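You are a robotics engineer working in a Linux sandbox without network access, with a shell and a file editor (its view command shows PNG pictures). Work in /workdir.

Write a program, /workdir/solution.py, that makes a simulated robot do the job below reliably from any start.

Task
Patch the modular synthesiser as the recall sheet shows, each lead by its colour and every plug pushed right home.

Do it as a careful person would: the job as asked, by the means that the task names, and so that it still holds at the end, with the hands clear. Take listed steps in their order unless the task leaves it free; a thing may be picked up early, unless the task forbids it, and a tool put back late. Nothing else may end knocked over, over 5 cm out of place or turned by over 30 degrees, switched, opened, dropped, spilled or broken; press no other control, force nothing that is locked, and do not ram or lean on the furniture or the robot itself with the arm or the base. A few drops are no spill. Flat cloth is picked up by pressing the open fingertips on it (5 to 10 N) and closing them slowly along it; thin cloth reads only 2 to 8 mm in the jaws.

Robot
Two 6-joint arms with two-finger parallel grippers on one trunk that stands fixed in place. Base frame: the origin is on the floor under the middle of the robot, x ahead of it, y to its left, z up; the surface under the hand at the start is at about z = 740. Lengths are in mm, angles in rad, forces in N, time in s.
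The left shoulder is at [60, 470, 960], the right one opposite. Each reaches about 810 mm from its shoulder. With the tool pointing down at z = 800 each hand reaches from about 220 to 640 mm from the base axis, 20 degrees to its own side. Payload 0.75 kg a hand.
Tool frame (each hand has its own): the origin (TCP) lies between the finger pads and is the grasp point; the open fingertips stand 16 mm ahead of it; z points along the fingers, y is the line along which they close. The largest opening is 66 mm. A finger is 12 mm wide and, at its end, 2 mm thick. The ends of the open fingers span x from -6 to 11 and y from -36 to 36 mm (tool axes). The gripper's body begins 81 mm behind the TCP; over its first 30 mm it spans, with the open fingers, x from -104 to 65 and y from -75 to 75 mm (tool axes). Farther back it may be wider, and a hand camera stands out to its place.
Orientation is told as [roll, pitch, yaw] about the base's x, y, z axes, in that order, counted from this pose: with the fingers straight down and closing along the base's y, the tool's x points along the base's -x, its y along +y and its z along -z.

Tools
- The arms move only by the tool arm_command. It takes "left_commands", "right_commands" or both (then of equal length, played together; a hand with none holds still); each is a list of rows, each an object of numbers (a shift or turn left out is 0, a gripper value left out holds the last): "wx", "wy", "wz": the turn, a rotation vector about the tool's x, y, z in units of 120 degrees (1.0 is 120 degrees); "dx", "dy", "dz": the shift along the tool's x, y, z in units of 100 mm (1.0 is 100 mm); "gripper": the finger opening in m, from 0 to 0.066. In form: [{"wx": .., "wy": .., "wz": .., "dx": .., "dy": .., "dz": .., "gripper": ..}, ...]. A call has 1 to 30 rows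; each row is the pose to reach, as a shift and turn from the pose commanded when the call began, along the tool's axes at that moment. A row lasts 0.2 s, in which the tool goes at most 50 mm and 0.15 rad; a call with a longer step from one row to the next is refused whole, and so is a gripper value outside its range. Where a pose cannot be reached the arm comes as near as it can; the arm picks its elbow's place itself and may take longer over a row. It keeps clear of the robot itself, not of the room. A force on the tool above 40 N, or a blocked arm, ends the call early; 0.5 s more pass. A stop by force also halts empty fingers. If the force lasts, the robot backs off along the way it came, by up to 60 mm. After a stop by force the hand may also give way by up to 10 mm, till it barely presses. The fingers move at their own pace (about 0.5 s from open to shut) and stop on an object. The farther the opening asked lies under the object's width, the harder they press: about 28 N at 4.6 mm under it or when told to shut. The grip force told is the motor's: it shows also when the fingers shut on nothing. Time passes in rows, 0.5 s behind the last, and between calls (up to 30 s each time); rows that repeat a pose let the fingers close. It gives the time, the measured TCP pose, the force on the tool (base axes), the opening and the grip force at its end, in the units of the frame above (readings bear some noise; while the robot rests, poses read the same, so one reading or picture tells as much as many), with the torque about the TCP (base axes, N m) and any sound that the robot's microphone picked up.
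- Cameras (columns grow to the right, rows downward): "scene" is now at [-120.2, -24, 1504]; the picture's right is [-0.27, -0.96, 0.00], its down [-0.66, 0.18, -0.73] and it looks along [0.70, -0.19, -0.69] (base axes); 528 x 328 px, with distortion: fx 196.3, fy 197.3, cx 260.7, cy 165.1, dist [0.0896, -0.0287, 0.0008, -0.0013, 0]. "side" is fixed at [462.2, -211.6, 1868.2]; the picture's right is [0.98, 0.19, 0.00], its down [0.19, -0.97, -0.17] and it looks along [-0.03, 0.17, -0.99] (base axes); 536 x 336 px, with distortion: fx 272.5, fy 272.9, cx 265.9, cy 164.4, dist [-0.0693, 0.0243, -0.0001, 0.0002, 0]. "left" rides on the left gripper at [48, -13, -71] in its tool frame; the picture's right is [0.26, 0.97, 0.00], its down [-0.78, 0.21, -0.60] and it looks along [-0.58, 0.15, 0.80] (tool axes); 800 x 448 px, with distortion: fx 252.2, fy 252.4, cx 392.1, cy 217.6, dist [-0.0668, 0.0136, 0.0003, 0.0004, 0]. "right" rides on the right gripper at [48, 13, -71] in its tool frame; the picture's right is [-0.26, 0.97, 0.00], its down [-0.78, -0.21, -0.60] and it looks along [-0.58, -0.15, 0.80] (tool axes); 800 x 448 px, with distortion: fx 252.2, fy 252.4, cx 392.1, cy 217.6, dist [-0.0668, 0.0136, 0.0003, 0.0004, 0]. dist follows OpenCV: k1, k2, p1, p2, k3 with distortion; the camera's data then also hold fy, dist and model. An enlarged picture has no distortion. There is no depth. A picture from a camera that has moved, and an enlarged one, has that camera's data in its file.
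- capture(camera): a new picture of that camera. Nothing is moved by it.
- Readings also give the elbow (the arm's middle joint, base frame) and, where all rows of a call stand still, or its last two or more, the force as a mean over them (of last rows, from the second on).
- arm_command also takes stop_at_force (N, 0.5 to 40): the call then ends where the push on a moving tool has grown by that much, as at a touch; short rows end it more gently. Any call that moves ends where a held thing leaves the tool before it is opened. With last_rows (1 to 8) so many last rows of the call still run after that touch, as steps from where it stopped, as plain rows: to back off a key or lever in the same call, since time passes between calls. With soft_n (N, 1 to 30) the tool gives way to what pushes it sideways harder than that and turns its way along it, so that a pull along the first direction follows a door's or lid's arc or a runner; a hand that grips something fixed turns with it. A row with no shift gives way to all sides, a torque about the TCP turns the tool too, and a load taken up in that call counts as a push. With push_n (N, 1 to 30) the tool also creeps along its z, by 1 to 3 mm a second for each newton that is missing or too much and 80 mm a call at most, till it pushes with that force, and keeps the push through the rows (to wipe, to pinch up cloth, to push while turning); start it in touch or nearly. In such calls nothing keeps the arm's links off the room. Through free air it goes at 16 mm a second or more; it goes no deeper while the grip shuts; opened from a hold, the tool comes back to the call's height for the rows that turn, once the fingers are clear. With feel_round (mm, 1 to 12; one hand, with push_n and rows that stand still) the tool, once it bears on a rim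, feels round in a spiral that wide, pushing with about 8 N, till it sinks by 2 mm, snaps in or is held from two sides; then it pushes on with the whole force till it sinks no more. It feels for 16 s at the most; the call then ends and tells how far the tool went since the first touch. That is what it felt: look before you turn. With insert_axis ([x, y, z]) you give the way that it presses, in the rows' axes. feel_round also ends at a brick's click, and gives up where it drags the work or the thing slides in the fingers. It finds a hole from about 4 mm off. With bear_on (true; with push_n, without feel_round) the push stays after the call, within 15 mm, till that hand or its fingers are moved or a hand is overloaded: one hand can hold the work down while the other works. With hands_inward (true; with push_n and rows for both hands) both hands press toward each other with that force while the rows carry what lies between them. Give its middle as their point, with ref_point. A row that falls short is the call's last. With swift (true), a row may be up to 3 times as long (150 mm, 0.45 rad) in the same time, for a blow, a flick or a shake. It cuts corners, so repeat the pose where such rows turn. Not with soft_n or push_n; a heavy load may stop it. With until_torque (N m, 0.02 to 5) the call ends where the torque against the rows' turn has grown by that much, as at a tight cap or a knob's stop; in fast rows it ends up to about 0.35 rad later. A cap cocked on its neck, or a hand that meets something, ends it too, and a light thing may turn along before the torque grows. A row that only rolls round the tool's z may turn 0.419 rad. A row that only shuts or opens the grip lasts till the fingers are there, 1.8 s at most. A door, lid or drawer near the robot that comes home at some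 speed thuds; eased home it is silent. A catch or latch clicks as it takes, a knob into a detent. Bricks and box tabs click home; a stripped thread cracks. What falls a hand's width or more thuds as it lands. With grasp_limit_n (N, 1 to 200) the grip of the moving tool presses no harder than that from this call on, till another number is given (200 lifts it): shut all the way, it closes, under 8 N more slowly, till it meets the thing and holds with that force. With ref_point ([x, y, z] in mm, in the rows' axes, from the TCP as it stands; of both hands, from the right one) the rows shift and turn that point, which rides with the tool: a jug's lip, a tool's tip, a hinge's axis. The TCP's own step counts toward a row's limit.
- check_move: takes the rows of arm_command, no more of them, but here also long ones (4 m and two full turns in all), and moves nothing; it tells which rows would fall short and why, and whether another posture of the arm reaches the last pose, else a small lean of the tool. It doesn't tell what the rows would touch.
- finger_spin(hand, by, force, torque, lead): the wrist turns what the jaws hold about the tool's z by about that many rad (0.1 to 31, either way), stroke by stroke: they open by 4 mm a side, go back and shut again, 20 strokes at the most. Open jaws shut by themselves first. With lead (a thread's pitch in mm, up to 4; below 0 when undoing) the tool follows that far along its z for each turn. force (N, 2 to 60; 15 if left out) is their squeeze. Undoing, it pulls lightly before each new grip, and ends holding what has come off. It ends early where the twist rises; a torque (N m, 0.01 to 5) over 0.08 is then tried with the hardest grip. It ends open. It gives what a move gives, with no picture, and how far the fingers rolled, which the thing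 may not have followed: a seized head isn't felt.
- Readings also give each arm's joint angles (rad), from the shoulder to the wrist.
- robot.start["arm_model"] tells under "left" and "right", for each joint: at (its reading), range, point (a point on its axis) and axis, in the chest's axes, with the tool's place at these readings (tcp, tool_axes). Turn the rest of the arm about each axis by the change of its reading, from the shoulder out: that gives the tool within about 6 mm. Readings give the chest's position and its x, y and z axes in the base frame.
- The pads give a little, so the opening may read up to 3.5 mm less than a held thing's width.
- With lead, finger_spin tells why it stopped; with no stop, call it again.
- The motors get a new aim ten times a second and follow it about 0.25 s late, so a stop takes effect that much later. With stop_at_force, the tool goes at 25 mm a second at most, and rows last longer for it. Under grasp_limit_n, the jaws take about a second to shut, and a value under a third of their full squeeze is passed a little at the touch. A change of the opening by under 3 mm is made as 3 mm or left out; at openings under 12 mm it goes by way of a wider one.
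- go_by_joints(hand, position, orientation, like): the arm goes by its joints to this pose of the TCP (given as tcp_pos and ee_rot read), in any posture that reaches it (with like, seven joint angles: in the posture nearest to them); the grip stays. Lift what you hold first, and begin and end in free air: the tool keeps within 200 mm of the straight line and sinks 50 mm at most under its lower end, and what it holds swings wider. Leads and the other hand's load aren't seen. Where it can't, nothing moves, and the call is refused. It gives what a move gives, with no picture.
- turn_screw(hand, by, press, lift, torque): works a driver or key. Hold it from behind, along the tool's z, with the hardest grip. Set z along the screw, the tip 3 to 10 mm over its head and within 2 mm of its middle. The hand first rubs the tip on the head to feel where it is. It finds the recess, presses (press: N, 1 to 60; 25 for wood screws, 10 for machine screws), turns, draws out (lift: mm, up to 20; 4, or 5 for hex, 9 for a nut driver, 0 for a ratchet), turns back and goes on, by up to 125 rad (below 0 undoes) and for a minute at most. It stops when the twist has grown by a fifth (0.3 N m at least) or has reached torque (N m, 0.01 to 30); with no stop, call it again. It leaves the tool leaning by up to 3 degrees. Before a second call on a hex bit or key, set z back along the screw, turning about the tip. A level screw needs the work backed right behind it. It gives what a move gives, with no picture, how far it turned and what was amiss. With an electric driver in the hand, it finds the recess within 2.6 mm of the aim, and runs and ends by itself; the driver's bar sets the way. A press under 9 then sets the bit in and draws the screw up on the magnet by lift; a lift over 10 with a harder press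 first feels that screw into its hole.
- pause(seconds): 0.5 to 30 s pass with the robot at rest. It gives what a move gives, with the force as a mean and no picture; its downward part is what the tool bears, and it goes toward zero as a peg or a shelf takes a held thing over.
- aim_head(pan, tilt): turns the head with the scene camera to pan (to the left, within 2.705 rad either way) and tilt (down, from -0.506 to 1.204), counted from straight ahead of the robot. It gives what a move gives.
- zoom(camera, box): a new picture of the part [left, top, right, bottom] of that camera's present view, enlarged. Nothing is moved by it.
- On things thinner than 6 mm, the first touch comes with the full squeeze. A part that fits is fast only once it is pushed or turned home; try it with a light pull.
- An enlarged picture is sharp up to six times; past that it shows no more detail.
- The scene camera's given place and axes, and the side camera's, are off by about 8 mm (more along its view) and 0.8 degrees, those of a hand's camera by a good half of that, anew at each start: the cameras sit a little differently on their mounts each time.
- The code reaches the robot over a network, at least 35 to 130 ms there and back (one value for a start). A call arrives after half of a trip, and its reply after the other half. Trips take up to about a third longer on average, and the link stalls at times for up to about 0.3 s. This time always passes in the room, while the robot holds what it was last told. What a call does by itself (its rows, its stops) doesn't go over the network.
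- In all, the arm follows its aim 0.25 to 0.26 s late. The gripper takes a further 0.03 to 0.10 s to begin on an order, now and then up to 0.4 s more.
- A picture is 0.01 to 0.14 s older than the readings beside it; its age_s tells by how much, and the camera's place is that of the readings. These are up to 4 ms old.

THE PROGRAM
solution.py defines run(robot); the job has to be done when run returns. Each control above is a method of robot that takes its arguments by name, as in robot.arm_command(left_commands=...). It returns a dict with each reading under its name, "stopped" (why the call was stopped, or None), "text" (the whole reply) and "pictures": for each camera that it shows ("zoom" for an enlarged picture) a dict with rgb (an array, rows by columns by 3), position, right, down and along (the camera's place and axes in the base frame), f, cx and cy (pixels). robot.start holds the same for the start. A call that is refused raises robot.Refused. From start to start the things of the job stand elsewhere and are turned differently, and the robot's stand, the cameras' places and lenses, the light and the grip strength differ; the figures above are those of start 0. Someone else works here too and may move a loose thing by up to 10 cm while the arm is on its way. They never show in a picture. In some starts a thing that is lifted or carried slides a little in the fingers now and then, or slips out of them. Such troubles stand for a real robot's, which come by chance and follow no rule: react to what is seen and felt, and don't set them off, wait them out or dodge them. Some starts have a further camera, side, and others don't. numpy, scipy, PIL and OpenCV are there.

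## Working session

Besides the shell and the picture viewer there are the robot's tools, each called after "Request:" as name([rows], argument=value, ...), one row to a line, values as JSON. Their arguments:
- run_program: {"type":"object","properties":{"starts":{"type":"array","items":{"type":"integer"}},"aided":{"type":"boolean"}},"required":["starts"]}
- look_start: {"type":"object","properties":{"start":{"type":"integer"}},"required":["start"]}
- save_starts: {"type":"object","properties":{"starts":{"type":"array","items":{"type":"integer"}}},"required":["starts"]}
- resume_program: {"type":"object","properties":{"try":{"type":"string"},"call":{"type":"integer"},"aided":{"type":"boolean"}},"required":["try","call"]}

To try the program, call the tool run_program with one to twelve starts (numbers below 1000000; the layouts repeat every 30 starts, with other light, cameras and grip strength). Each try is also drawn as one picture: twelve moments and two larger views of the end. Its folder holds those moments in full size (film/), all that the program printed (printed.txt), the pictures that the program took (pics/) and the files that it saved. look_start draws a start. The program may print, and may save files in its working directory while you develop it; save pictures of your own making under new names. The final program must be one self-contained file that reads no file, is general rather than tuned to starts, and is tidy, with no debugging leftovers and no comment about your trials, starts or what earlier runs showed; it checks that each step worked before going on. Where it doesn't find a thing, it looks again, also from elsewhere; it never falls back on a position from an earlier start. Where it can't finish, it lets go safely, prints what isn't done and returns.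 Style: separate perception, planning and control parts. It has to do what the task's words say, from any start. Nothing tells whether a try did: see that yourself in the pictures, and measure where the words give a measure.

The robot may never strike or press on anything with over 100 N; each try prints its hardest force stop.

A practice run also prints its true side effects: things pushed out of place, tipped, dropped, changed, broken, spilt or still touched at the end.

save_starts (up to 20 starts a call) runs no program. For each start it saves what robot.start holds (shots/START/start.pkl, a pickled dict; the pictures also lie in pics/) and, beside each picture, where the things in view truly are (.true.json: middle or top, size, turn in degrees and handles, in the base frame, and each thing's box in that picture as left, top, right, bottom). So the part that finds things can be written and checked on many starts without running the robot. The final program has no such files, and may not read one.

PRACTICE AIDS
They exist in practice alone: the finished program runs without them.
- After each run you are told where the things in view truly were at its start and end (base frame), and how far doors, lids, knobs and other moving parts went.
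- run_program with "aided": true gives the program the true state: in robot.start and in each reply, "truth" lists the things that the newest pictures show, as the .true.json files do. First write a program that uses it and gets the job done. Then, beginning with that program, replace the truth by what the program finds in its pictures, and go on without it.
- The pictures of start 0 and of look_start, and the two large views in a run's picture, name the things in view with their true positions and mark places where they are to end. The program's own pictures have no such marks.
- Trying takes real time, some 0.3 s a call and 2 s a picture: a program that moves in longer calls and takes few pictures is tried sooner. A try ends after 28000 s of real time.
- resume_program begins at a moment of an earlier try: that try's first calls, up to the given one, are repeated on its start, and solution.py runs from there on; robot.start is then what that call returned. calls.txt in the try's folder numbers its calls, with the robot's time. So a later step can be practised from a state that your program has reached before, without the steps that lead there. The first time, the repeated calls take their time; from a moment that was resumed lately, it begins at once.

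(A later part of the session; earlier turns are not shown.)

```bash
cd /workdir; wc -l src/*.py dev/*.py; cat src/a_head.py src/b_arm.py src/c_view.py
```

```text
   119 src/a_head.py
    92 src/b_arm.py
    86 src/c_view.py
   175 src/d_panel.py
   210 src/e_plug.py
    59 src/f_sheet.py
   125 src/k_room.py
   149 src/l_plan.py
   166 src/m_rig.py
   126 src/n_job.py
   286 src/o_hands.py
    10 dev/an9.py
    12 dev/balls.py
    21 dev/cam.py
    28 dev/dbg.py
    36 dev/desk.py
    27 dev/ex10.py
    18 dev/ex11.py
    18 dev/ex12.py
    16 dev/ex13.py
    11 dev/ex14.py
    18 dev/ex2.py
    17 dev/ex3.py
    22 dev/ex4.py
    20 dev/ex5.py
    18 dev/ex6.py
    17 dev/ex7.py
    15 dev/ex8.py
    19 dev/ex9.py
    86 dev/kin.py
     4 dev/lm.py
    21 dev/load.py
    21 dev/mont.py
    49 dev/pan0.py
    25 dev/prof.py
    17 dev/recal0.py
    19 dev/ring.py
    16 dev/ring2.py
  2194 total
"""Patch the modular synthesiser as its recall sheet shows."""
import contextlib
import functools
import itertools
import math
import time
from dataclasses import dataclass, field

import cv2
import numpy as np
from scipy import ndimage
from scipy.optimize import least_squares
from scipy.spatial.distance import cdist
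from scipy.spatial.transform import Rotation

# --------------------------------------------------------------------------------------------------
# Geometry (mm, rad; a pose is a 4 x 4 matrix)
# --------------------------------------------------------------------------------------------------

UP = np.array([0.0, 0.0, 1.0])
FINGERS_DOWN = np.diag([-1.0, 1.0, -1.0])
deg = np.radians


def unit(v):
    v = np.asarray(v, float)
    return v / np.linalg.norm(v, axis=-1, keepdims=True)


def distance(a, b):
    return np.linalg.norm(np.subtract(a, b), axis=-1)


def angle_between(a, b):
    return np.arccos(np.clip(unit(a) @ unit(b), -1.0, 1.0))


def ramp(value, low, high):
    return np.clip((value - low) / (high - low), 0.0, 1.0)


def wrap(angle):
    return (angle + np.pi) % (2 * np.pi) - np.pi


def turn(vector):
    return cv2.Rodrigues(np.asarray(vector, float))[0]


def turn_vector(matrix):
    return Rotation.from_matrix(matrix).as_rotvec()


def turn_y(angle):
    c, s = math.cos(angle), math.sin(angle)
    return np.array([[c, 0.0, s], [0.0, 1.0, 0.0], [-s, 0.0, c]])


def turn_z(angle):
    c, s = math.cos(angle), math.sin(angle)
    return np.array([[c, -s, 0.0], [s, c, 0.0], [0.0, 0.0, 1.0]])


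def turn_onto(a, b):
    """The smallest rotation that takes direction a to direction b."""
    axis = np.cross(unit(a), unit(b))
    return turn(axis / max(np.linalg.norm(axis), 1e-9) * angle_between(a, b))


def basis(axis):
    """Some right-handed axes whose third one is this."""
    x, y, z = axis
    side = np.array([-y, x, 0.0] if abs(z) < 0.9 else [0.0, -z, y])
    a, b, c = side = side / math.hypot(*side)
    return np.array([side, [y * c - z * b, z * a - x * c, x * b - y * a], axis]).T


def pose(axes=np.eye(3), place=(0.0, 0.0, 0.0)):
    matrix = np.eye(4)
    matrix[:3, :3], matrix[:3, 3] = axes, place
    return matrix


def inverse(matrix):
    return pose(matrix[:3, :3].T, -matrix[:3, :3].T @ matrix[:3, 3])


def apply(matrix, points):
    return np.asarray(points, float) @ matrix[:3, :3].T + matrix[:3, 3]


def shifted(matrix, shift):
    return pose(matrix[:3, :3], matrix[:3, 3] + shift)


def nudge(six):
    return pose(turn(six[:3]), six[3:])


def blend(a, b, share):
    between = turn_vector(a[:3, :3].T @ b[:3, :3])
    return pose(a[:3, :3] @ turn(between * share), a[:3, 3] + (b[:3, 3] - a[:3, 3]) * share)


def gap_between(a, b):
    """Distance and angle between two poses."""
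    cosine = (np.trace(a[:3, :3].T @ b[:3, :3]) - 1) / 2
    return distance(a[:3, 3], b[:3, 3]), np.arccos(np.clip(cosine, -1.0, 1.0))


def heading(azimuth):
    return np.array([np.cos(azimuth), np.sin(azimuth), 0.0])


def tool_axes(azimuth, tilt, roll):
    """Axes of a tool that leans from straight down toward an azimuth, and is rolled about its fingers."""
    return turn_z(azimuth) @ turn_y(-tilt) @ FINGERS_DOWN @ turn_z(roll)


# --------------------------------------------------------------------------------------------------
# Arm model
# --------------------------------------------------------------------------------------------------

SIDES = ("left", "right")
UPPER_ARM, UPPER_ARM_BEND = np.hypot(300.0, 60.0), np.arctan2(60.0, 300.0)
FOREARM, WRIST_TO_TCP = 300.0, 199.7
JOINT_STIFFNESS = 1000 * np.array([180.0, 270.0, 230.0, 24.0, 98.0, 20.0])  # N mm per rad


class ArmModel:
    """Kinematics of one arm: as its motors read it, and as it truly stands once calibrated."""

    # joint offsets, turn and shift of the shoulder, turn and shift of the camera on its mount
    ERROR_SPREAD = np.r_[deg([1.5, 1.0, 1.0, 4.0, 3.0, 2.0]), deg([0.7, 0.7, 0.1]), [2.0] * 3,
                         deg([0.6] * 3), [3.0] * 3]

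    def __init__(self, side, start):
        told = start["arm_model"][side]
        self.side = side
        self.sign = -1 if side == "left" else 1
        self.shoulder = np.add(start["chest position"], told["point"][1])
        self.low, self.high = np.delete(np.array(told["range"]), 2, axis=0).T
        along = unit([-0.5792, -0.1552 * self.sign, 0.8003])
        right = unit([-0.2588 * self.sign, 0.9659, 0.0])
        self.told_mount = pose(np.c_[right, np.cross(along, right), along], [48.0, 12.7 * self.sign, -70.8])
        self.set_errors(np.zeros(len(self.ERROR_SPREAD)))

    def set_errors(self, errors):
        self.errors = errors
        self.offsets = errors[:6]
        self.base = pose(place=self.shoulder) @ nudge(errors[6:12]) @ pose(place=-self.shoulder)
        self.mount = nudge(errors[12:18]) @ self.told_mount

    def chain(self, joints):
        """Elbow, wrist and tool pose of an ideal arm."""
        waist = turn_z(self.sign * joints[0])
        elbow = self.shoulder + (waist @ turn_y(joints[1] + UPPER_ARM_BEND))[:, 2] * UPPER_ARM
        forearm = waist @ turn_y(joints[1] + joints[2])
        wrist = elbow + forearm[:, 2] * FOREARM
        axes = forearm @ turn_z(self.sign * joints[3]) @ turn_y(joints[4]) @ turn_z(self.sign * joints[5])
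        return elbow, wrist, pose(axes, wrist + axes[:, 2] * WRIST_TO_TCP)

    def read_pose(self, joints):
        return self.chain(joints)[2]

    def true_pose(self, joints):
        return self.base @ self.chain(joints + self.offsets)[2]

    def true_camera(self, told_camera, joints):
        told = self.read_pose(joints) @ self.told_mount
        return told_camera @ inverse(told) @ self.true_pose(joints) @ self.mount

    def posture(self, tool, margin=0.08):
        """The joint readings that truly put the tool at this pose, or None if they lie too near a limit."""
        tool = inverse(self.base) @ tool
        x, y, z = tool[:3, 3] - tool[:3, 2] * WRIST_TO_TCP - self.shoulder
        span = math.hypot(x, y, z)
        if not 60.0 < span < UPPER_ARM + FOREARM - 1.0:
            return None
        waist, slope = math.atan2(y, x), math.atan2(math.hypot(x, y), z)
        lift = slope - math.acos((UPPER_ARM ** 2 + span ** 2 - FOREARM ** 2) / (2 * UPPER_ARM * span)) - UPPER_ARM_BEND
        fore = slope + math.acos((FOREARM ** 2 + span ** 2 - UPPER_ARM ** 2) / (2 * FOREARM * span))
        rest = (turn_z(waist) @ turn_y(fore)).T @ tool[:3, :3]
        joints = np.array([self.sign * waist, lift, fore - lift, self.sign * math.atan2(rest[1, 2], rest[0, 2]),
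                           math.acos(min(max(rest[2, 2], -1.0), 1.0)),
                           self.sign * math.atan2(rest[2, 1], -rest[2, 0])]) - self.offsets
        return joints if self.margin(joints) > margin else None

    def margin(self, joints):
        """How far the posture is from the joints' stops, a stretched elbow, a straight wrist and an upturned hand."""
        return min((joints - self.low).min(), (self.high - joints).min(), joints[2] - UPPER_ARM_BEND - 0.2,
                   joints[4] - 0.12, joints[4] + self.offsets[4] - 0.12, np.pi - abs(joints[3] + joints[5]))

    def line(self, joints, target, margin=0.02):
        """The postures along a straight line to a true pose, or None if the arm can't follow it."""
        here, path = self.true_pose(joints), [joints]
        shift, angle = gap_between(here, target)
        count = int(max(shift / 12.0, angle / 0.08)) + 1
        for step in range(count):
            path.append(self.posture(blend(here, target, (step + 1) / count), margin))
            if path[-1] is None or np.abs(path[-1] - path[-2]).max() > 0.5:
                return None
        return path[1:]

    def give(self, joints, force):
        """How far the joints' aims must lead the joints for the tool to push with this force."""
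        here = self.true_pose(joints)[:3, 3]
        levers = np.array([self.true_pose(joints + step)[:3, 3] - here for step in 1e-4 * np.eye(6)]) / 1e-4
        return levers @ force / JOINT_STIFFNESS


# --------------------------------------------------------------------------------------------------
# Perception: pictures
# --------------------------------------------------------------------------------------------------

class View:
    """A picture with its lens and the pose of its camera (x right, y down, z along the view)."""

    def __init__(self, picture):
        self.rgb = np.asarray(picture["rgb"], np.float32)
        self.size = np.array(self.rgb.shape[1::-1])
        self.focal = np.array([picture["f"], picture.get("fy") or picture["f"]], float)
        self.centre = np.array([picture["cx"], picture["cy"]], float)
        self.bend = np.zeros(5) if picture.get("dist") is None else np.asarray(picture["dist"], float)
        u, _, v = np.linalg.svd(np.c_[picture["right"], picture["down"], picture["along"]])
        self.told = pose(u @ v, picture["position"])
        self.camera = self.told
        self.joints = None

    @property
    def eye(self):
        return self.camera[:3, 3]

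    def project(self, points, camera=None):
        """Pixels of points; those behind the camera land far outside the picture."""
        local = apply(inverse(self.camera if camera is None else camera), points)
        depth = np.maximum(local[..., 2], 1e-3)
        x, y = np.clip(local[..., 0] / depth, -4, 4), np.clip(local[..., 1] / depth, -4, 4)
        k1, k2, p1, p2, k3 = self.bend
        r = np.minimum(x * x + y * y, 5.0)
        gain = 1 + r * (k1 + r * (k2 + r * k3))
        bent = np.stack([x * gain + 2 * p1 * x * y + p2 * (r + 2 * x * x),
                         y * gain + p1 * (r + 2 * y * y) + 2 * p2 * x * y], axis=-1)
        return np.where(local[..., 2:] > 1.0, bent * self.focal + self.centre, -1e4)

    def rays(self, pixels):
        pixels = np.asarray(pixels, float)
        lens = np.array([[self.focal[0], 0, self.centre[0]], [0, self.focal[1], self.centre[1]], [0, 0, 1]])
        flat = cv2.undistortPointsIter(pixels.reshape(-1, 1, 2), lens, self.bend, None, None,
                                       (cv2.TERM_CRITERIA_COUNT, 30, 0)).reshape(-1, 2)
        return unit(np.c_[flat, np.ones(len(flat))] @ self.camera[:3, :3].T).reshape(pixels.shape[:-1] + (3,))

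    def on_level(self, pixels, height):
        rays = self.rays(pixels)
        return self.eye + rays * ((height - self.eye[2]) / np.minimum(rays[..., 2:], -1e-6))

    def shows(self, points, border=0.0):
        pixels = self.project(points)
        return np.all((pixels >= border) & (pixels <= self.size - 1 - border), axis=-1)

    def scale_at(self, point):
        """Pixels to the millimetre at this point."""
        return self.focal[0] / max((point - self.eye) @ self.camera[:3, 2], 1.0)

    def flatten(self, image, frame, xs, ys):
        """The image as it lies on the x-y plane of a frame; rows follow xs, columns follow ys."""
        grid = np.stack(np.broadcast_arrays(xs[:, None], ys[None, :], 0.0), axis=-1)
        return sample(image, self.project(apply(frame, grid)))


def sample(image, pixels):
    """Image values at pixels (an array of two or three dimensions); zero outside the image."""
    pixels = np.asarray(pixels, np.float32)
    if pixels.ndim == 2:
        return sample(image, pixels[None])[0]
    return cv2.remap(image, pixels[..., 0], pixels[..., 1], cv2.INTER_LINEAR)


def peak_offset(before, at, after):
    return (after - before) / np.maximum(2 * (2 * at - before - after), 1e-9)


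HAND_LENS = {"rgb": np.zeros((448, 800, 3)), "f": 252.3, "cx": 392.1, "cy": 217.6, "dist": [-0.067, 0.014, 0, 0, 0],
             "position": [0, 0, 0], "right": [1, 0, 0], "down": [0, 1, 0], "along": [0, 0, 1]}
HAND_VIEW = View(HAND_LENS)


def zoom_box(camera, points, margin):
    """The part of a hand camera's picture that holds these points, with a margin in mm."""
    pixels, size = HAND_VIEW.project(points, camera), HAND_VIEW.size
    spare = margin * HAND_VIEW.focal[0] / distance(points, camera[:3, 3]).min()
    low, high = np.clip(pixels.min(axis=0) - spare, 0, size), np.clip(pixels.max(axis=0) + spare, 0, size)
    half = size * np.clip(((high - low) / size).max(), 1 / 6, 1.0) / 2
    middle = np.clip((low + high) / 2, half, size - half)
    return [int(edge) for edge in np.r_[middle - half, middle + half].round()]
```

```bash
cd /workdir; cat src/d_panel.py src/e_plug.py
```

```text
# --------------------------------------------------------------------------------------------------
# Perception: the synthesiser's panel
# --------------------------------------------------------------------------------------------------
# The panel frame lies on the panel between the middle jacks: x to the back, y to the left, z up.

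TABLE_Z, PANEL_Z = 740.0, 800.0
COLUMN_PITCH, ROW_PITCH = 56.0, 43.0
RING_INNER, RING_OUTER = 3.68, 9.04
MODULES = {"CLOCK": ("BEAT", "HALF"), "ENVELOPE": ("GATE", "OUT"), "WOBBLE": ("SINE", "SQUARE"),
           "OSCILLATOR": ("PITCH", "RAMP", "PULSE"), "FILTER": ("IN", "CUTOFF", "OUT"),
           "AMPLIFIER": ("IN", "LEVEL", "OUT")}
JACK_NAMES = [f"{module} {jack}" for module, jacks in MODULES.items() for jack in jacks]
JACK_CELLS = np.array([(row, column) for column, jacks in enumerate(MODULES.values()) for row in range(len(jacks))])
JACKS = np.c_[(1 - JACK_CELLS[:, 0]) * ROW_PITCH, (2.5 - JACK_CELLS[:, 1]) * COLUMN_PITCH, np.zeros(len(JACK_CELLS))]


def find_rings(view, frame, half_x, half_y, step, least):
    """Jack rings on the x-y plane of a frame, as rows of x, y and likeness."""
    xs, ys = np.arange(-half_x, half_x, step), np.arange(-half_y, half_y, step)
    flat = view.flatten(view.rgb.mean(axis=2), frame, xs, ys)
    half = int(12.0 / step)
    radius = np.hypot(*np.mgrid[-half:half + 1, -half:half + 1]) * step
    ring = np.clip((radius - RING_INNER) / step + 0.5, 0, 1) * np.clip((RING_OUTER - radius) / step + 0.5, 0, 1)
    match = cv2.matchTemplate(flat, ring.astype(np.float32), cv2.TM_CCOEFF_NORMED)
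    variance = cv2.blur(flat * flat, ring.shape) - cv2.blur(flat, ring.shape) ** 2
    hole, rim, ground = (cv2.filter2D(flat, -1, (part / part.sum()).astype(np.float32))
                         for part in (radius < 2.3, np.abs(radius - 6.3) < 1.5, np.abs(radius - 11.5) < 1.0))
    match[((variance < 16.0) | (rim - hole < 0.3 * (rim - ground)))[half:-half, half:-half]] = 0.0
    peaks = (match == ndimage.maximum_filter(match, 2 * half)) & (match > least)
    i, j = np.nonzero(peaks[1:-1, 1:-1])
    i, j = i + 1, j + 1
    x = xs[i + half] + step * peak_offset(match[i - 1, j], match[i, j], match[i + 1, j])
    y = ys[j + half] + step * peak_offset(match[i, j - 1], match[i, j], match[i, j + 1])
    return np.c_[x, y, match[i, j]]


def grow_lattice(points, first, second):
    """Row and column numbers of the points that lie on the lattice through two neighbours in a row."""
    across = points[second] - points[first]
    down = np.array([across[1], -across[0]]) * ROW_PITCH / COLUMN_PITCH
    cells = (points - points[first]) @ np.linalg.inv(np.array([down, across]))
    members = np.zeros(len(points), bool)
    for span in (1, 2, 3, 5, 5):
        whole = np.round(cells)
        members = (distance(cells, whole) < 0.22) & (np.abs(whole) <= [2, span]).all(axis=1)
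        if members.sum() >= 6 and (np.unique(whole[members, 0], return_counts=True)[1] >= 2).sum() >= 2:
            mapping = cv2.findHomography(points[members], whole[members])[0]
            if mapping is not None:
                cells = cv2.perspectiveTransform(points[None], mapping)[0]
    members &= distance(cells, np.round(cells)) < 0.1
    return np.flatnonzero(members), np.round(cells[members]).astype(int)


def name_rings(points):
    """Pairs of ring and jack numbers, if the rings fit the panel's layout in one way only."""
    best = (0, 0, [])
    for first, second in itertools.permutations(range(len(points)), 2):
        across = points[second] - points[first]
        if not (0.7 * COLUMN_PITCH < -across[1] < 1.3 * COLUMN_PITCH and abs(across[0]) < 0.55 * -across[1]):
            continue
        rings, cells = grow_lattice(points, first, second)
        fits = [np.argwhere(((cells + shift)[:, None] == JACK_CELLS[None]).all(axis=2))
                for shift in itertools.product(range(3), range(5))]
        fits.sort(key=len, reverse=True)
        if len(fits[0]) > best[0]:
            best = (len(fits[0]), len(fits[1]), [(rings[ring], jack) for ring, jack in fits[0]])
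    return np.array(best[2]) if best[0] >= 9 and best[0] > best[1] else None


def fit_camera(view, points, pixels, camera):
    def errors(six):
        return (view.project(points, camera @ nudge(six)) - pixels).ravel()
    fit = least_squares(errors, np.zeros(6), loss="soft_l1", f_scale=0.3, x_scale=[0.01] * 3 + [2.0] * 3)
    return camera @ nudge(fit.x), np.sqrt(np.mean(fit.fun ** 2))


@dataclass
class PanelSighting:
    view: View
    jacks: np.ndarray
    pixels: np.ndarray
    camera_on_panel: np.ndarray

    def ring_colours(self):
        angles = np.linspace(0, 2 * np.pi, 12, endpoint=False)
        spots = JACKS[self.jacks][:, None] + 6.3 * np.c_[np.cos(angles), np.sin(angles), 0 * angles]
        return sample(self.view.rgb, self.view.project(spots.reshape(-1, 3), self.camera_on_panel))


def grey_tint(sightings):
    """The colour cast of a camera, from the jacks' grey rings."""
    colours = np.vstack([sighting.ring_colours() for sighting in sightings]) + 4.0
    return np.median(colours / colours[:, 1:2], axis=0).astype(np.float32)


def sight_panel(view):
    """Where the camera stands over the panel, from the jack rings; None if too few of them show."""
    frame = pose(place=[450.0, 0.0, PANEL_Z])
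    rings = find_rings(view, frame, 280.0, 380.0, 1.0, 0.52)
    rings = rings[np.argsort(-rings[:, 2])[:30]]
    pairs = name_rings(rings[:, :2])
    if pairs is None:
        return None
    jacks, found = pairs[:, 1], apply(frame, rings[pairs[:, 0]] * [1, 1, 0])
    frame = pose(place=found.mean(axis=0) - JACKS[jacks].mean(axis=0))
    camera, _ = fit_camera(view, JACKS[jacks], view.project(found), inverse(frame) @ view.camera)
    for _ in range(2):
        frame = view.camera @ inverse(camera)
        rings = find_rings(view, frame, 65.0, 162.0, 0.5, 0.7) * [1, 1, 0]
        near, jacks = np.nonzero(distance(rings[:, None], JACKS[None]) < 3.0)
        if len(jacks) < 8:
            return None
        pixels = view.project(apply(frame, rings[near]))
        camera, error = fit_camera(view, JACKS[jacks], pixels, camera)
    return PanelSighting(view, jacks, pixels, camera) if error < 0.002 * view.focal[0] else None


def calibrate(arms, sightings):
    """Fit both arms' errors and the panel's place to the sightings; returns the panel frame and the misfits."""
    count = len(ArmModel.ERROR_SPREAD)
    seen = [(arms[side], sighting) for side in arms for sighting in sightings[side]]
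    guess = np.mean([(s.view.camera @ inverse(s.camera_on_panel))[:2, 3] for _, s in seen], axis=0)

    def unpack(values):
        for number, arm in enumerate(arms.values()):
            arm.set_errors(values[3 + number * count:][:count] * ArmModel.ERROR_SPREAD)
        return pose(turn_z(values[2] / 100), [guess[0] + values[0], guess[1] + values[1], PANEL_Z])

    def misfits(values):
        panel, rows = unpack(values), []
        for arm, sighting in seen:
            truly = inverse(panel) @ arm.true_camera(sighting.view.told, sighting.view.joints)
            slip = truly @ inverse(sighting.camera_on_panel)
            spin = (slip[[2, 0, 1], [1, 2, 0]] - slip[[1, 2, 0], [2, 0, 1]]) / 2
            rows.append(np.r_[spin / deg(0.15), slip[:3, 3] / 0.7])
        return np.array(rows)

    start = np.concatenate([np.zeros(3)] + [arm.errors / ArmModel.ERROR_SPREAD for arm in arms.values()])
    fit = least_squares(lambda values: np.r_[misfits(values).ravel(), values[3:]], start, loss="soft_l1", f_scale=2.0)
    return unpack(fit.x), np.sqrt((misfits(fit.x) ** 2).mean(axis=1))


def fit_jack(view, panel, jack, reaches=(3.0, 2.0, 1.0, 0.5)):
    """The middle of a jack from the edges of its ring, and the share of those edges that show."""
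    angles = np.linspace(0, 2 * np.pi, 48, endpoint=False)
    radial = np.tile(np.c_[np.cos(angles), np.sin(angles), 0 * angles] @ panel[:3, :3].T, (2, 1))
    radius = np.repeat([RING_OUTER, RING_INNER], len(angles))[:, None]
    rising = np.repeat([-1.0, 1.0], len(angles))[:, None]
    image = cv2.GaussianBlur(view.rgb.mean(axis=2), (0, 0), 0.8)
    expected = apply(panel, JACKS[jack])
    rings = find_rings(view, pose(panel[:3, :3], expected), 26.0, 26.0, 0.5, 0.45)
    if not len(rings):
        return expected, 0.0
    middle = expected + panel[:3, :2] @ rings[np.argmax(rings[:, 2]), :2]
    scale = view.scale_at(middle)
    for reach in reaches:
        pixels = view.project(middle + radius * radial)
        along = view.project(middle + radius * radial + 0.1 * np.cross(UP, radial)) - pixels
        normals = unit(np.c_[-along[:, 1], along[:, 0]])
        steps = np.arange(-1, 1.01, 0.05) * max(0.5 * reach * scale, 2.0)
        lines = pixels[:, None] + steps[None, :, None] * normals[:, None]
        step = rising * (sample(image, lines + normals[:, None]) - sample(image, lines - normals[:, None]))
        best, rows = 1 + np.argmax(step[:, 1:-1], axis=1), np.arange(len(step))
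        fine = np.clip(peak_offset(*(step[rows, best + k] for k in (-1, 0, 1))), -1, 1)
        edges = pixels + (steps[best] + fine * (steps[1] - steps[0]))[:, None] * normals
        weights = ramp(step[rows, best], 3.0, 12.0)

        def misfits(place):
            return np.sum((view.project(place + radius * radial) - edges) * normals, axis=1) / scale

        middle = least_squares(lambda place: np.r_[weights * misfits(place) / (0.1 * reach), (place - expected)[2] / 2.0],
                               middle, loss="cauchy").x
    return middle, np.mean((np.abs(misfits(middle)) < 0.2) & (weights > 0.3))


# --------------------------------------------------------------------------------------------------
# Perception: colours and plugs
# --------------------------------------------------------------------------------------------------

# hue in degrees, its tolerance, least saturation
HUES = {"red": (-3.0, 12.0, 0.7), "yellow": (-56.0, 9.0, 0.95), "green": (-127.0, 25.0, 0.35),
        "blue": (148.0, 22.0, 0.5), "purple": (85.0, 22.0, 0.33)}
COLOURS = (*HUES, "white")

# A plug's outline: distance from the pin's tip, radius.
PIN_LENGTH, PIN_RADIUS, BARREL_END, BARREL_RADIUS, PLUG_LENGTH = 29.4, 3.05, 61.8, 7.0, 75.0
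CABLE_LENGTH = 343.0
GOOD_FIT = 0.55  # the least share of a plug's outline that has to lie on edges in the picture
PROFILE = np.array([(0.0, 1.8), (1.5, PIN_RADIUS), (PIN_LENGTH, PIN_RADIUS), (PIN_LENGTH, 6.05), (30.9, BARREL_RADIUS),
                    (BARREL_END, BARREL_RADIUS), (65.6, 4.4), (PLUG_LENGTH, 3.2)])


def hue_and_saturation(logs):
    """Hue and saturation from the logarithms of red, green and blue; both are free of brightness."""
    red, blue = logs[..., 0] - logs[..., 1], logs[..., 2] - logs[..., 1]
    u, v = red - blue / 2, blue * np.sqrt(0.75)
    return np.arctan2(v, u), np.hypot(u, v)


def likeness(rgb, colour):
    """How much pixels look like a lead of this colour, from 0 to 1."""
    angle, saturation = hue_and_saturation(np.log(np.asarray(rgb, np.float32) + 4.0))
    brightest = np.max(rgb, axis=-1)
    if colour == "white":
        return ramp(saturation, 0.3, 0.15) * ramp(brightest, 70.0, 130.0)
    hue, tolerance, least = HUES[colour]
    off = np.abs(wrap(angle - deg(hue))) / deg(tolerance)
    return ramp(off, 1.4, 0.8) * ramp(saturation, 0.8 * least, 1.1 * least) * ramp(brightest, 14.0, 26.0)


@dataclass
class Plug:
    """A plug's pin tip, and its axis from the tip toward the cable."""
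    tip: np.ndarray
    axis: np.ndarray

    def at(self, along):
        return self.tip + np.multiply.outer(along, self.axis)

    def moved(self, matrix):
        return Plug(apply(matrix, self.tip), matrix[:3, :3] @ self.axis)

    def varied(self, five):
        """The plug shifted, and tilted about its barrel."""
        axis = unit(basis(self.axis) @ [five[3], five[4], 1.0])
        return Plug(self.at(40.0) + five[:3] - 40.0 * axis, axis)


def plug_outline(plug, eye):
    """Points of the plug's outline as seen from the eye, the outward directions there, and which are coloured."""
    along = np.r_[np.arange(4.0, 25.0, 3.0), np.arange(32.0, 61.0, 2.4), 62.7, 63.7, 64.7, 68.0, 70.5, 73.0]
    radius = np.interp(along, *PROFILE.T)
    slope = (np.interp(along + 0.1, *PROFILE.T) - radius) / 0.1
    depth = (plug.tip - eye) @ plug.axis
    away = plug.tip - eye - depth * plug.axis
    reach = np.linalg.norm(away)
    away = away / reach
    side = np.cross(plug.axis, away)
    cosine = np.tile(np.clip((slope * (depth + along) - radius) / reach, -0.95, 0.95), 2)
    sine = np.sqrt(1 - cosine ** 2) * np.repeat([1, -1], len(along))
    radial = np.outer(cosine, away) + np.outer(sine, side)
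    points = [plug.at(np.tile(along, 2)) + np.tile(radius, 2)[:, None] * radial]
    outward = [radial - np.outer(np.tile(slope, 2), plug.axis)]
    coloured = [np.tile(along > PIN_LENGTH, 2)]
    for (rim_along, rim_radius), angles in ((PROFILE[0], deg([-40, 0, 40])),
                                            (PROFILE[3], deg([-65, -55, -45, -35, 35, 45, 55, 65]))):
        facing = np.sign(depth + rim_along)
        radial = np.outer(np.cos(angles), away * facing) + np.outer(np.sin(angles), side)
        rim = plug.at(rim_along) + rim_radius * radial
        normal = np.cross(np.cross(plug.axis, radial), rim - eye)
        points.append(rim)
        outward.append(normal * -np.sign(normal @ plug.axis)[:, None])
        coloured.append(np.full(len(angles), rim_along > 0))
    return np.vstack(points), unit(np.vstack(outward)), np.concatenate(coloured)


class EdgeFinder:
    """Finds a plug's edges in one view, near those of a guess."""

    def __init__(self, view, colour):
        self.view = view
        self.image = cv2.GaussianBlur(np.sqrt(view.rgb + 4.0), (0, 0), 0.8)
        self.colour = likeness(self.image ** 2 - 4.0, colour).astype(np.float32)

    def find(self, plug, reach):
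        """Edge pixels, their normals and weights; the search goes so many mm to each side."""
        points, outward, coloured = plug_outline(plug, self.view.eye)
        pixels = self.view.project(points)
        ray = unit(points - self.view.eye)
        along = self.view.project(points + 0.1 * np.cross(ray, outward)) - pixels
        normals = np.c_[along[:, 1], -along[:, 0]] / np.maximum(np.linalg.norm(along, axis=1), 1e-9)[:, None]
        normals *= np.sign(np.sum(normals * (self.view.project(points + 0.1 * outward) - pixels), axis=1))[:, None]
        scale = self.view.scale_at(plug.at(40.0))
        half = max(reach * scale, 2.0)
        steps = np.arange(-np.ceil(half) - 1, np.ceil(half) + 1.1, 0.5)
        lines = pixels[:, None] + steps[None, :, None] * normals[:, None]
        step = np.linalg.norm(sample(self.image, lines + normals[:, None]) - sample(self.image, lines - normals[:, None]),
                              axis=2)
        margin = max(0.6 * scale, 2.0) * normals[:, None]
        inside, outside = sample(self.colour, lines - margin), sample(self.colour, lines + margin)
        fitting = np.where(coloured[:, None], (0.15 + inside) * (1.2 - outside), 0.6 * (1.1 - inside) * (1.1 - outside))
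        best = 1 + np.argmax((np.sqrt(step) * fitting * np.exp(-0.5 * (steps / half) ** 2))[:, 1:-1], axis=1)
        rows = np.arange(len(best))
        for _ in range(2):
            best = np.clip(best - 1 + np.argmax([step[rows, best + k] for k in (-1, 0, 1)], axis=0), 1, len(steps) - 2)
        fine = np.clip(peak_offset(*(step[rows, best + k] for k in (-1, 0, 1))), -1, 1)
        weights = ramp(step[rows, best], 0.3, 1.2) * self.view.shows(points, 3.0 + half) * np.where(coloured, 1.0, 0.5)
        return pixels + (steps[best] + 0.5 * fine)[:, None] * normals, normals / scale, weights


def fit_plug(views, colour, guess, prior=None, reaches=(4.0, 3.0, 2.0, 1.0, 0.6)):
    """Draws a guess onto the plug's edges; returns the plug and the share of its outline that lies on edges."""
    finders, plug = [EdgeFinder(view, colour) for view in views], guess
    for reach in reaches:
        edges = [finder.find(plug, reach) for finder in finders]

        def misfits(candidate):
            return np.concatenate([np.sum((view.project(plug_outline(candidate, view.eye)[0]) - pixels) * normals, axis=1)
                                   for view, (pixels, normals, _) in zip(views, edges)])

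        weights = np.concatenate([edge[2] for edge in edges])
        noise = max(0.15 * reach, 0.25 / views[0].scale_at(plug.at(40.0)))
        for _ in range(3):
            robust = np.sqrt(weights / (1 + (misfits(plug) / (2 * noise)) ** 2)) / noise
            plug = improve(plug, lambda p: np.r_[robust * misfits(p), prior(p) if prior else []])
    shown = np.concatenate([view.shows(plug_outline(plug, view.eye)[0], 3.0) for view in views])
    on_edge = (np.abs(misfits(plug)) < 2 * noise + 0.1) & (weights > 0.2)
    return plug, on_edge.sum() / max(shown.sum(), len(shown) / 2)


def improve(plug, errors):
    """One damped Gauss-Newton step on the plug's five freedoms."""
    sizes, now = np.array([1.0, 1.0, 1.0, 0.02, 0.02]), errors(plug)
    slopes = np.array([(errors(plug.varied(0.01 * step)) - now) / 0.01 for step in np.diag(sizes)]).T
    return plug.varied(-sizes * np.linalg.solve(slopes.T @ slopes + 0.02 * np.eye(5), slopes.T @ now))


def plug_pattern():
    """Spots round a plug's barrel (along, across) and how their colour speaks for or against it."""
    parts = [(np.arange(33, 60, 3.7), (-4.5, -1.5, 1.5, 4.5), 1.0), (np.arange(64, 84, 3), (0,), 0.3),
             (np.arange(32, 62, 5), (-10.5, 10.5), -0.8), (np.arange(68, 82, 4), (-7.5, 7.5), -0.3),
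             ((18, 21.5, 25), (-5.5, 5.5), -0.4), ((10, 15, 20, 25), (0,), -0.2)]
    spots = [(along - 45.0, across, weight / len(alongs) / len(acrosses))
             for alongs, acrosses, weight in parts for along in alongs for across in acrosses]
    return np.array(spots)[:, :2], np.array(spots)[:, 2]


def sketch_plugs(view, colour, frame, half_x, half_y, sizes=(1.0,)):
    """Rough plugs that lie along the x-y plane of a frame, the likeliest first, each with its merit."""
    xs, ys = np.arange(-half_x, half_x), np.arange(-half_y, half_y)
    flat = view.flatten(likeness(view.rgb, colour).astype(np.float32), frame, xs, ys)
    thick = cv2.blur(flat, (7, 7)) - 0.7 * cv2.blur(flat, (41, 41))
    places = np.argwhere(thick[::2, ::2] > 0.3) * 2
    places = places[np.argsort(-thick[tuple(places.T)])[:4000]]
    if not len(places):
        return []
    flat, (spots, weights) = cv2.GaussianBlur(flat, (0, 0), 1.0), plug_pattern()
    kinds = list(itertools.product(deg(np.arange(0, 360, 7.5)), sizes))
    merits = np.array([sample(flat, (places[:, None] + size * spots @ turn_z(-angle)[:2, :2])[..., ::-1]) @ weights
                       for angle, size in kinds])
    found, best = [], merits.max(axis=0)
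    while best.max() > 0.6 and len(found) < 4:
        number = np.argmax(best)
        angle, size = kinds[np.argmax(merits[:, number])]
        barrel = view.eye + (apply(frame, [*(places[number] + [xs[0], ys[0]]), 0.0]) - view.eye) / size
        axis = frame[:3, :3] @ heading(angle)
        found.append((Plug(barrel - 45.0 * axis, axis), best[number]))
        offsets = (places - places[number]) @ turn_z(angle)[:2, :2]
        best[(np.abs(offsets) < size * np.array([35.0, 11.0])).all(axis=1)] = 0.0
    return found


def near_guess(guess, shift, tilt):
    """A prior that holds a plug's barrel within about so many mm, and its axis within so many rad, of a guess."""
    return lambda plug: np.r_[(plug.at(45.0) - guess.at(45.0)) / shift, (plug.axis - guess.axis) / tilt]


def lying_plugs(view, colour, middle, half):
    """The plugs of a colour that lie on the desk within so many mm (x, y) of a place."""
    plugs = []
    for guess, merit in sketch_plugs(view, colour, pose(place=[*middle[:2], TABLE_Z + BARREL_RADIUS]), *half):
        plug, share = fit_plug([view], colour, guess, near_guess(guess, np.array([5.0, 5.0, 1.0]), np.array([0.2, 0.2, 0.04])))
        if merit > 0.8 and share > GOOD_FIT:
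            plugs.append(plug)
    return plugs


def find_plug(view, colour, guess, doubt):
    """The plug within about so many mm of a guess, or None."""
    plug, share = fit_plug([view], colour, guess, near_guess(guess, doubt, 0.03 * doubt))
    print(f"      fit {share:.2f} moved {plug.at(45.0) - guess.at(45.0)} {np.degrees(angle_between(plug.axis, guess.axis)):.1f}")
    if share > 0.75 or (share > GOOD_FIT and doubt < 5.0):
        return plug
    side = unit(np.cross(guess.at(45.0) - view.eye, guess.axis))
    frame = pose(np.c_[guess.axis, side, np.cross(guess.axis, side)], guess.at(45.0))
    sizes = np.exp(np.linspace(-1, 1, 5) * min(doubt / distance(view.eye, guess.at(45.0)), 0.4))
    fits = [(plug, share)]
    for sketch, _ in sketch_plugs(view, colour, frame, doubt + 60.0, doubt + 40.0, sizes):
        if angle_between(sketch.axis, guess.axis) < deg(25.0 + doubt / 2) and distance(sketch.at(45.0), guess.at(45.0)) < 2.5 * doubt + 8:
            fits.append(fit_plug([view], colour, sketch, near_guess(sketch, doubt, 0.4), (5.0, 4.0, 3.0, 2.0, 1.0, 0.6, 0.6)))
    plug, share = max(fits, key=lambda fit: fit[1])
    print(f"      refit {share:.2f} of {len(fits)} moved {plug.at(45.0) - guess.at(45.0)} {np.degrees(angle_between(plug.axis, guess.axis)):.1f}")
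    return plug if share > GOOD_FIT else None
```

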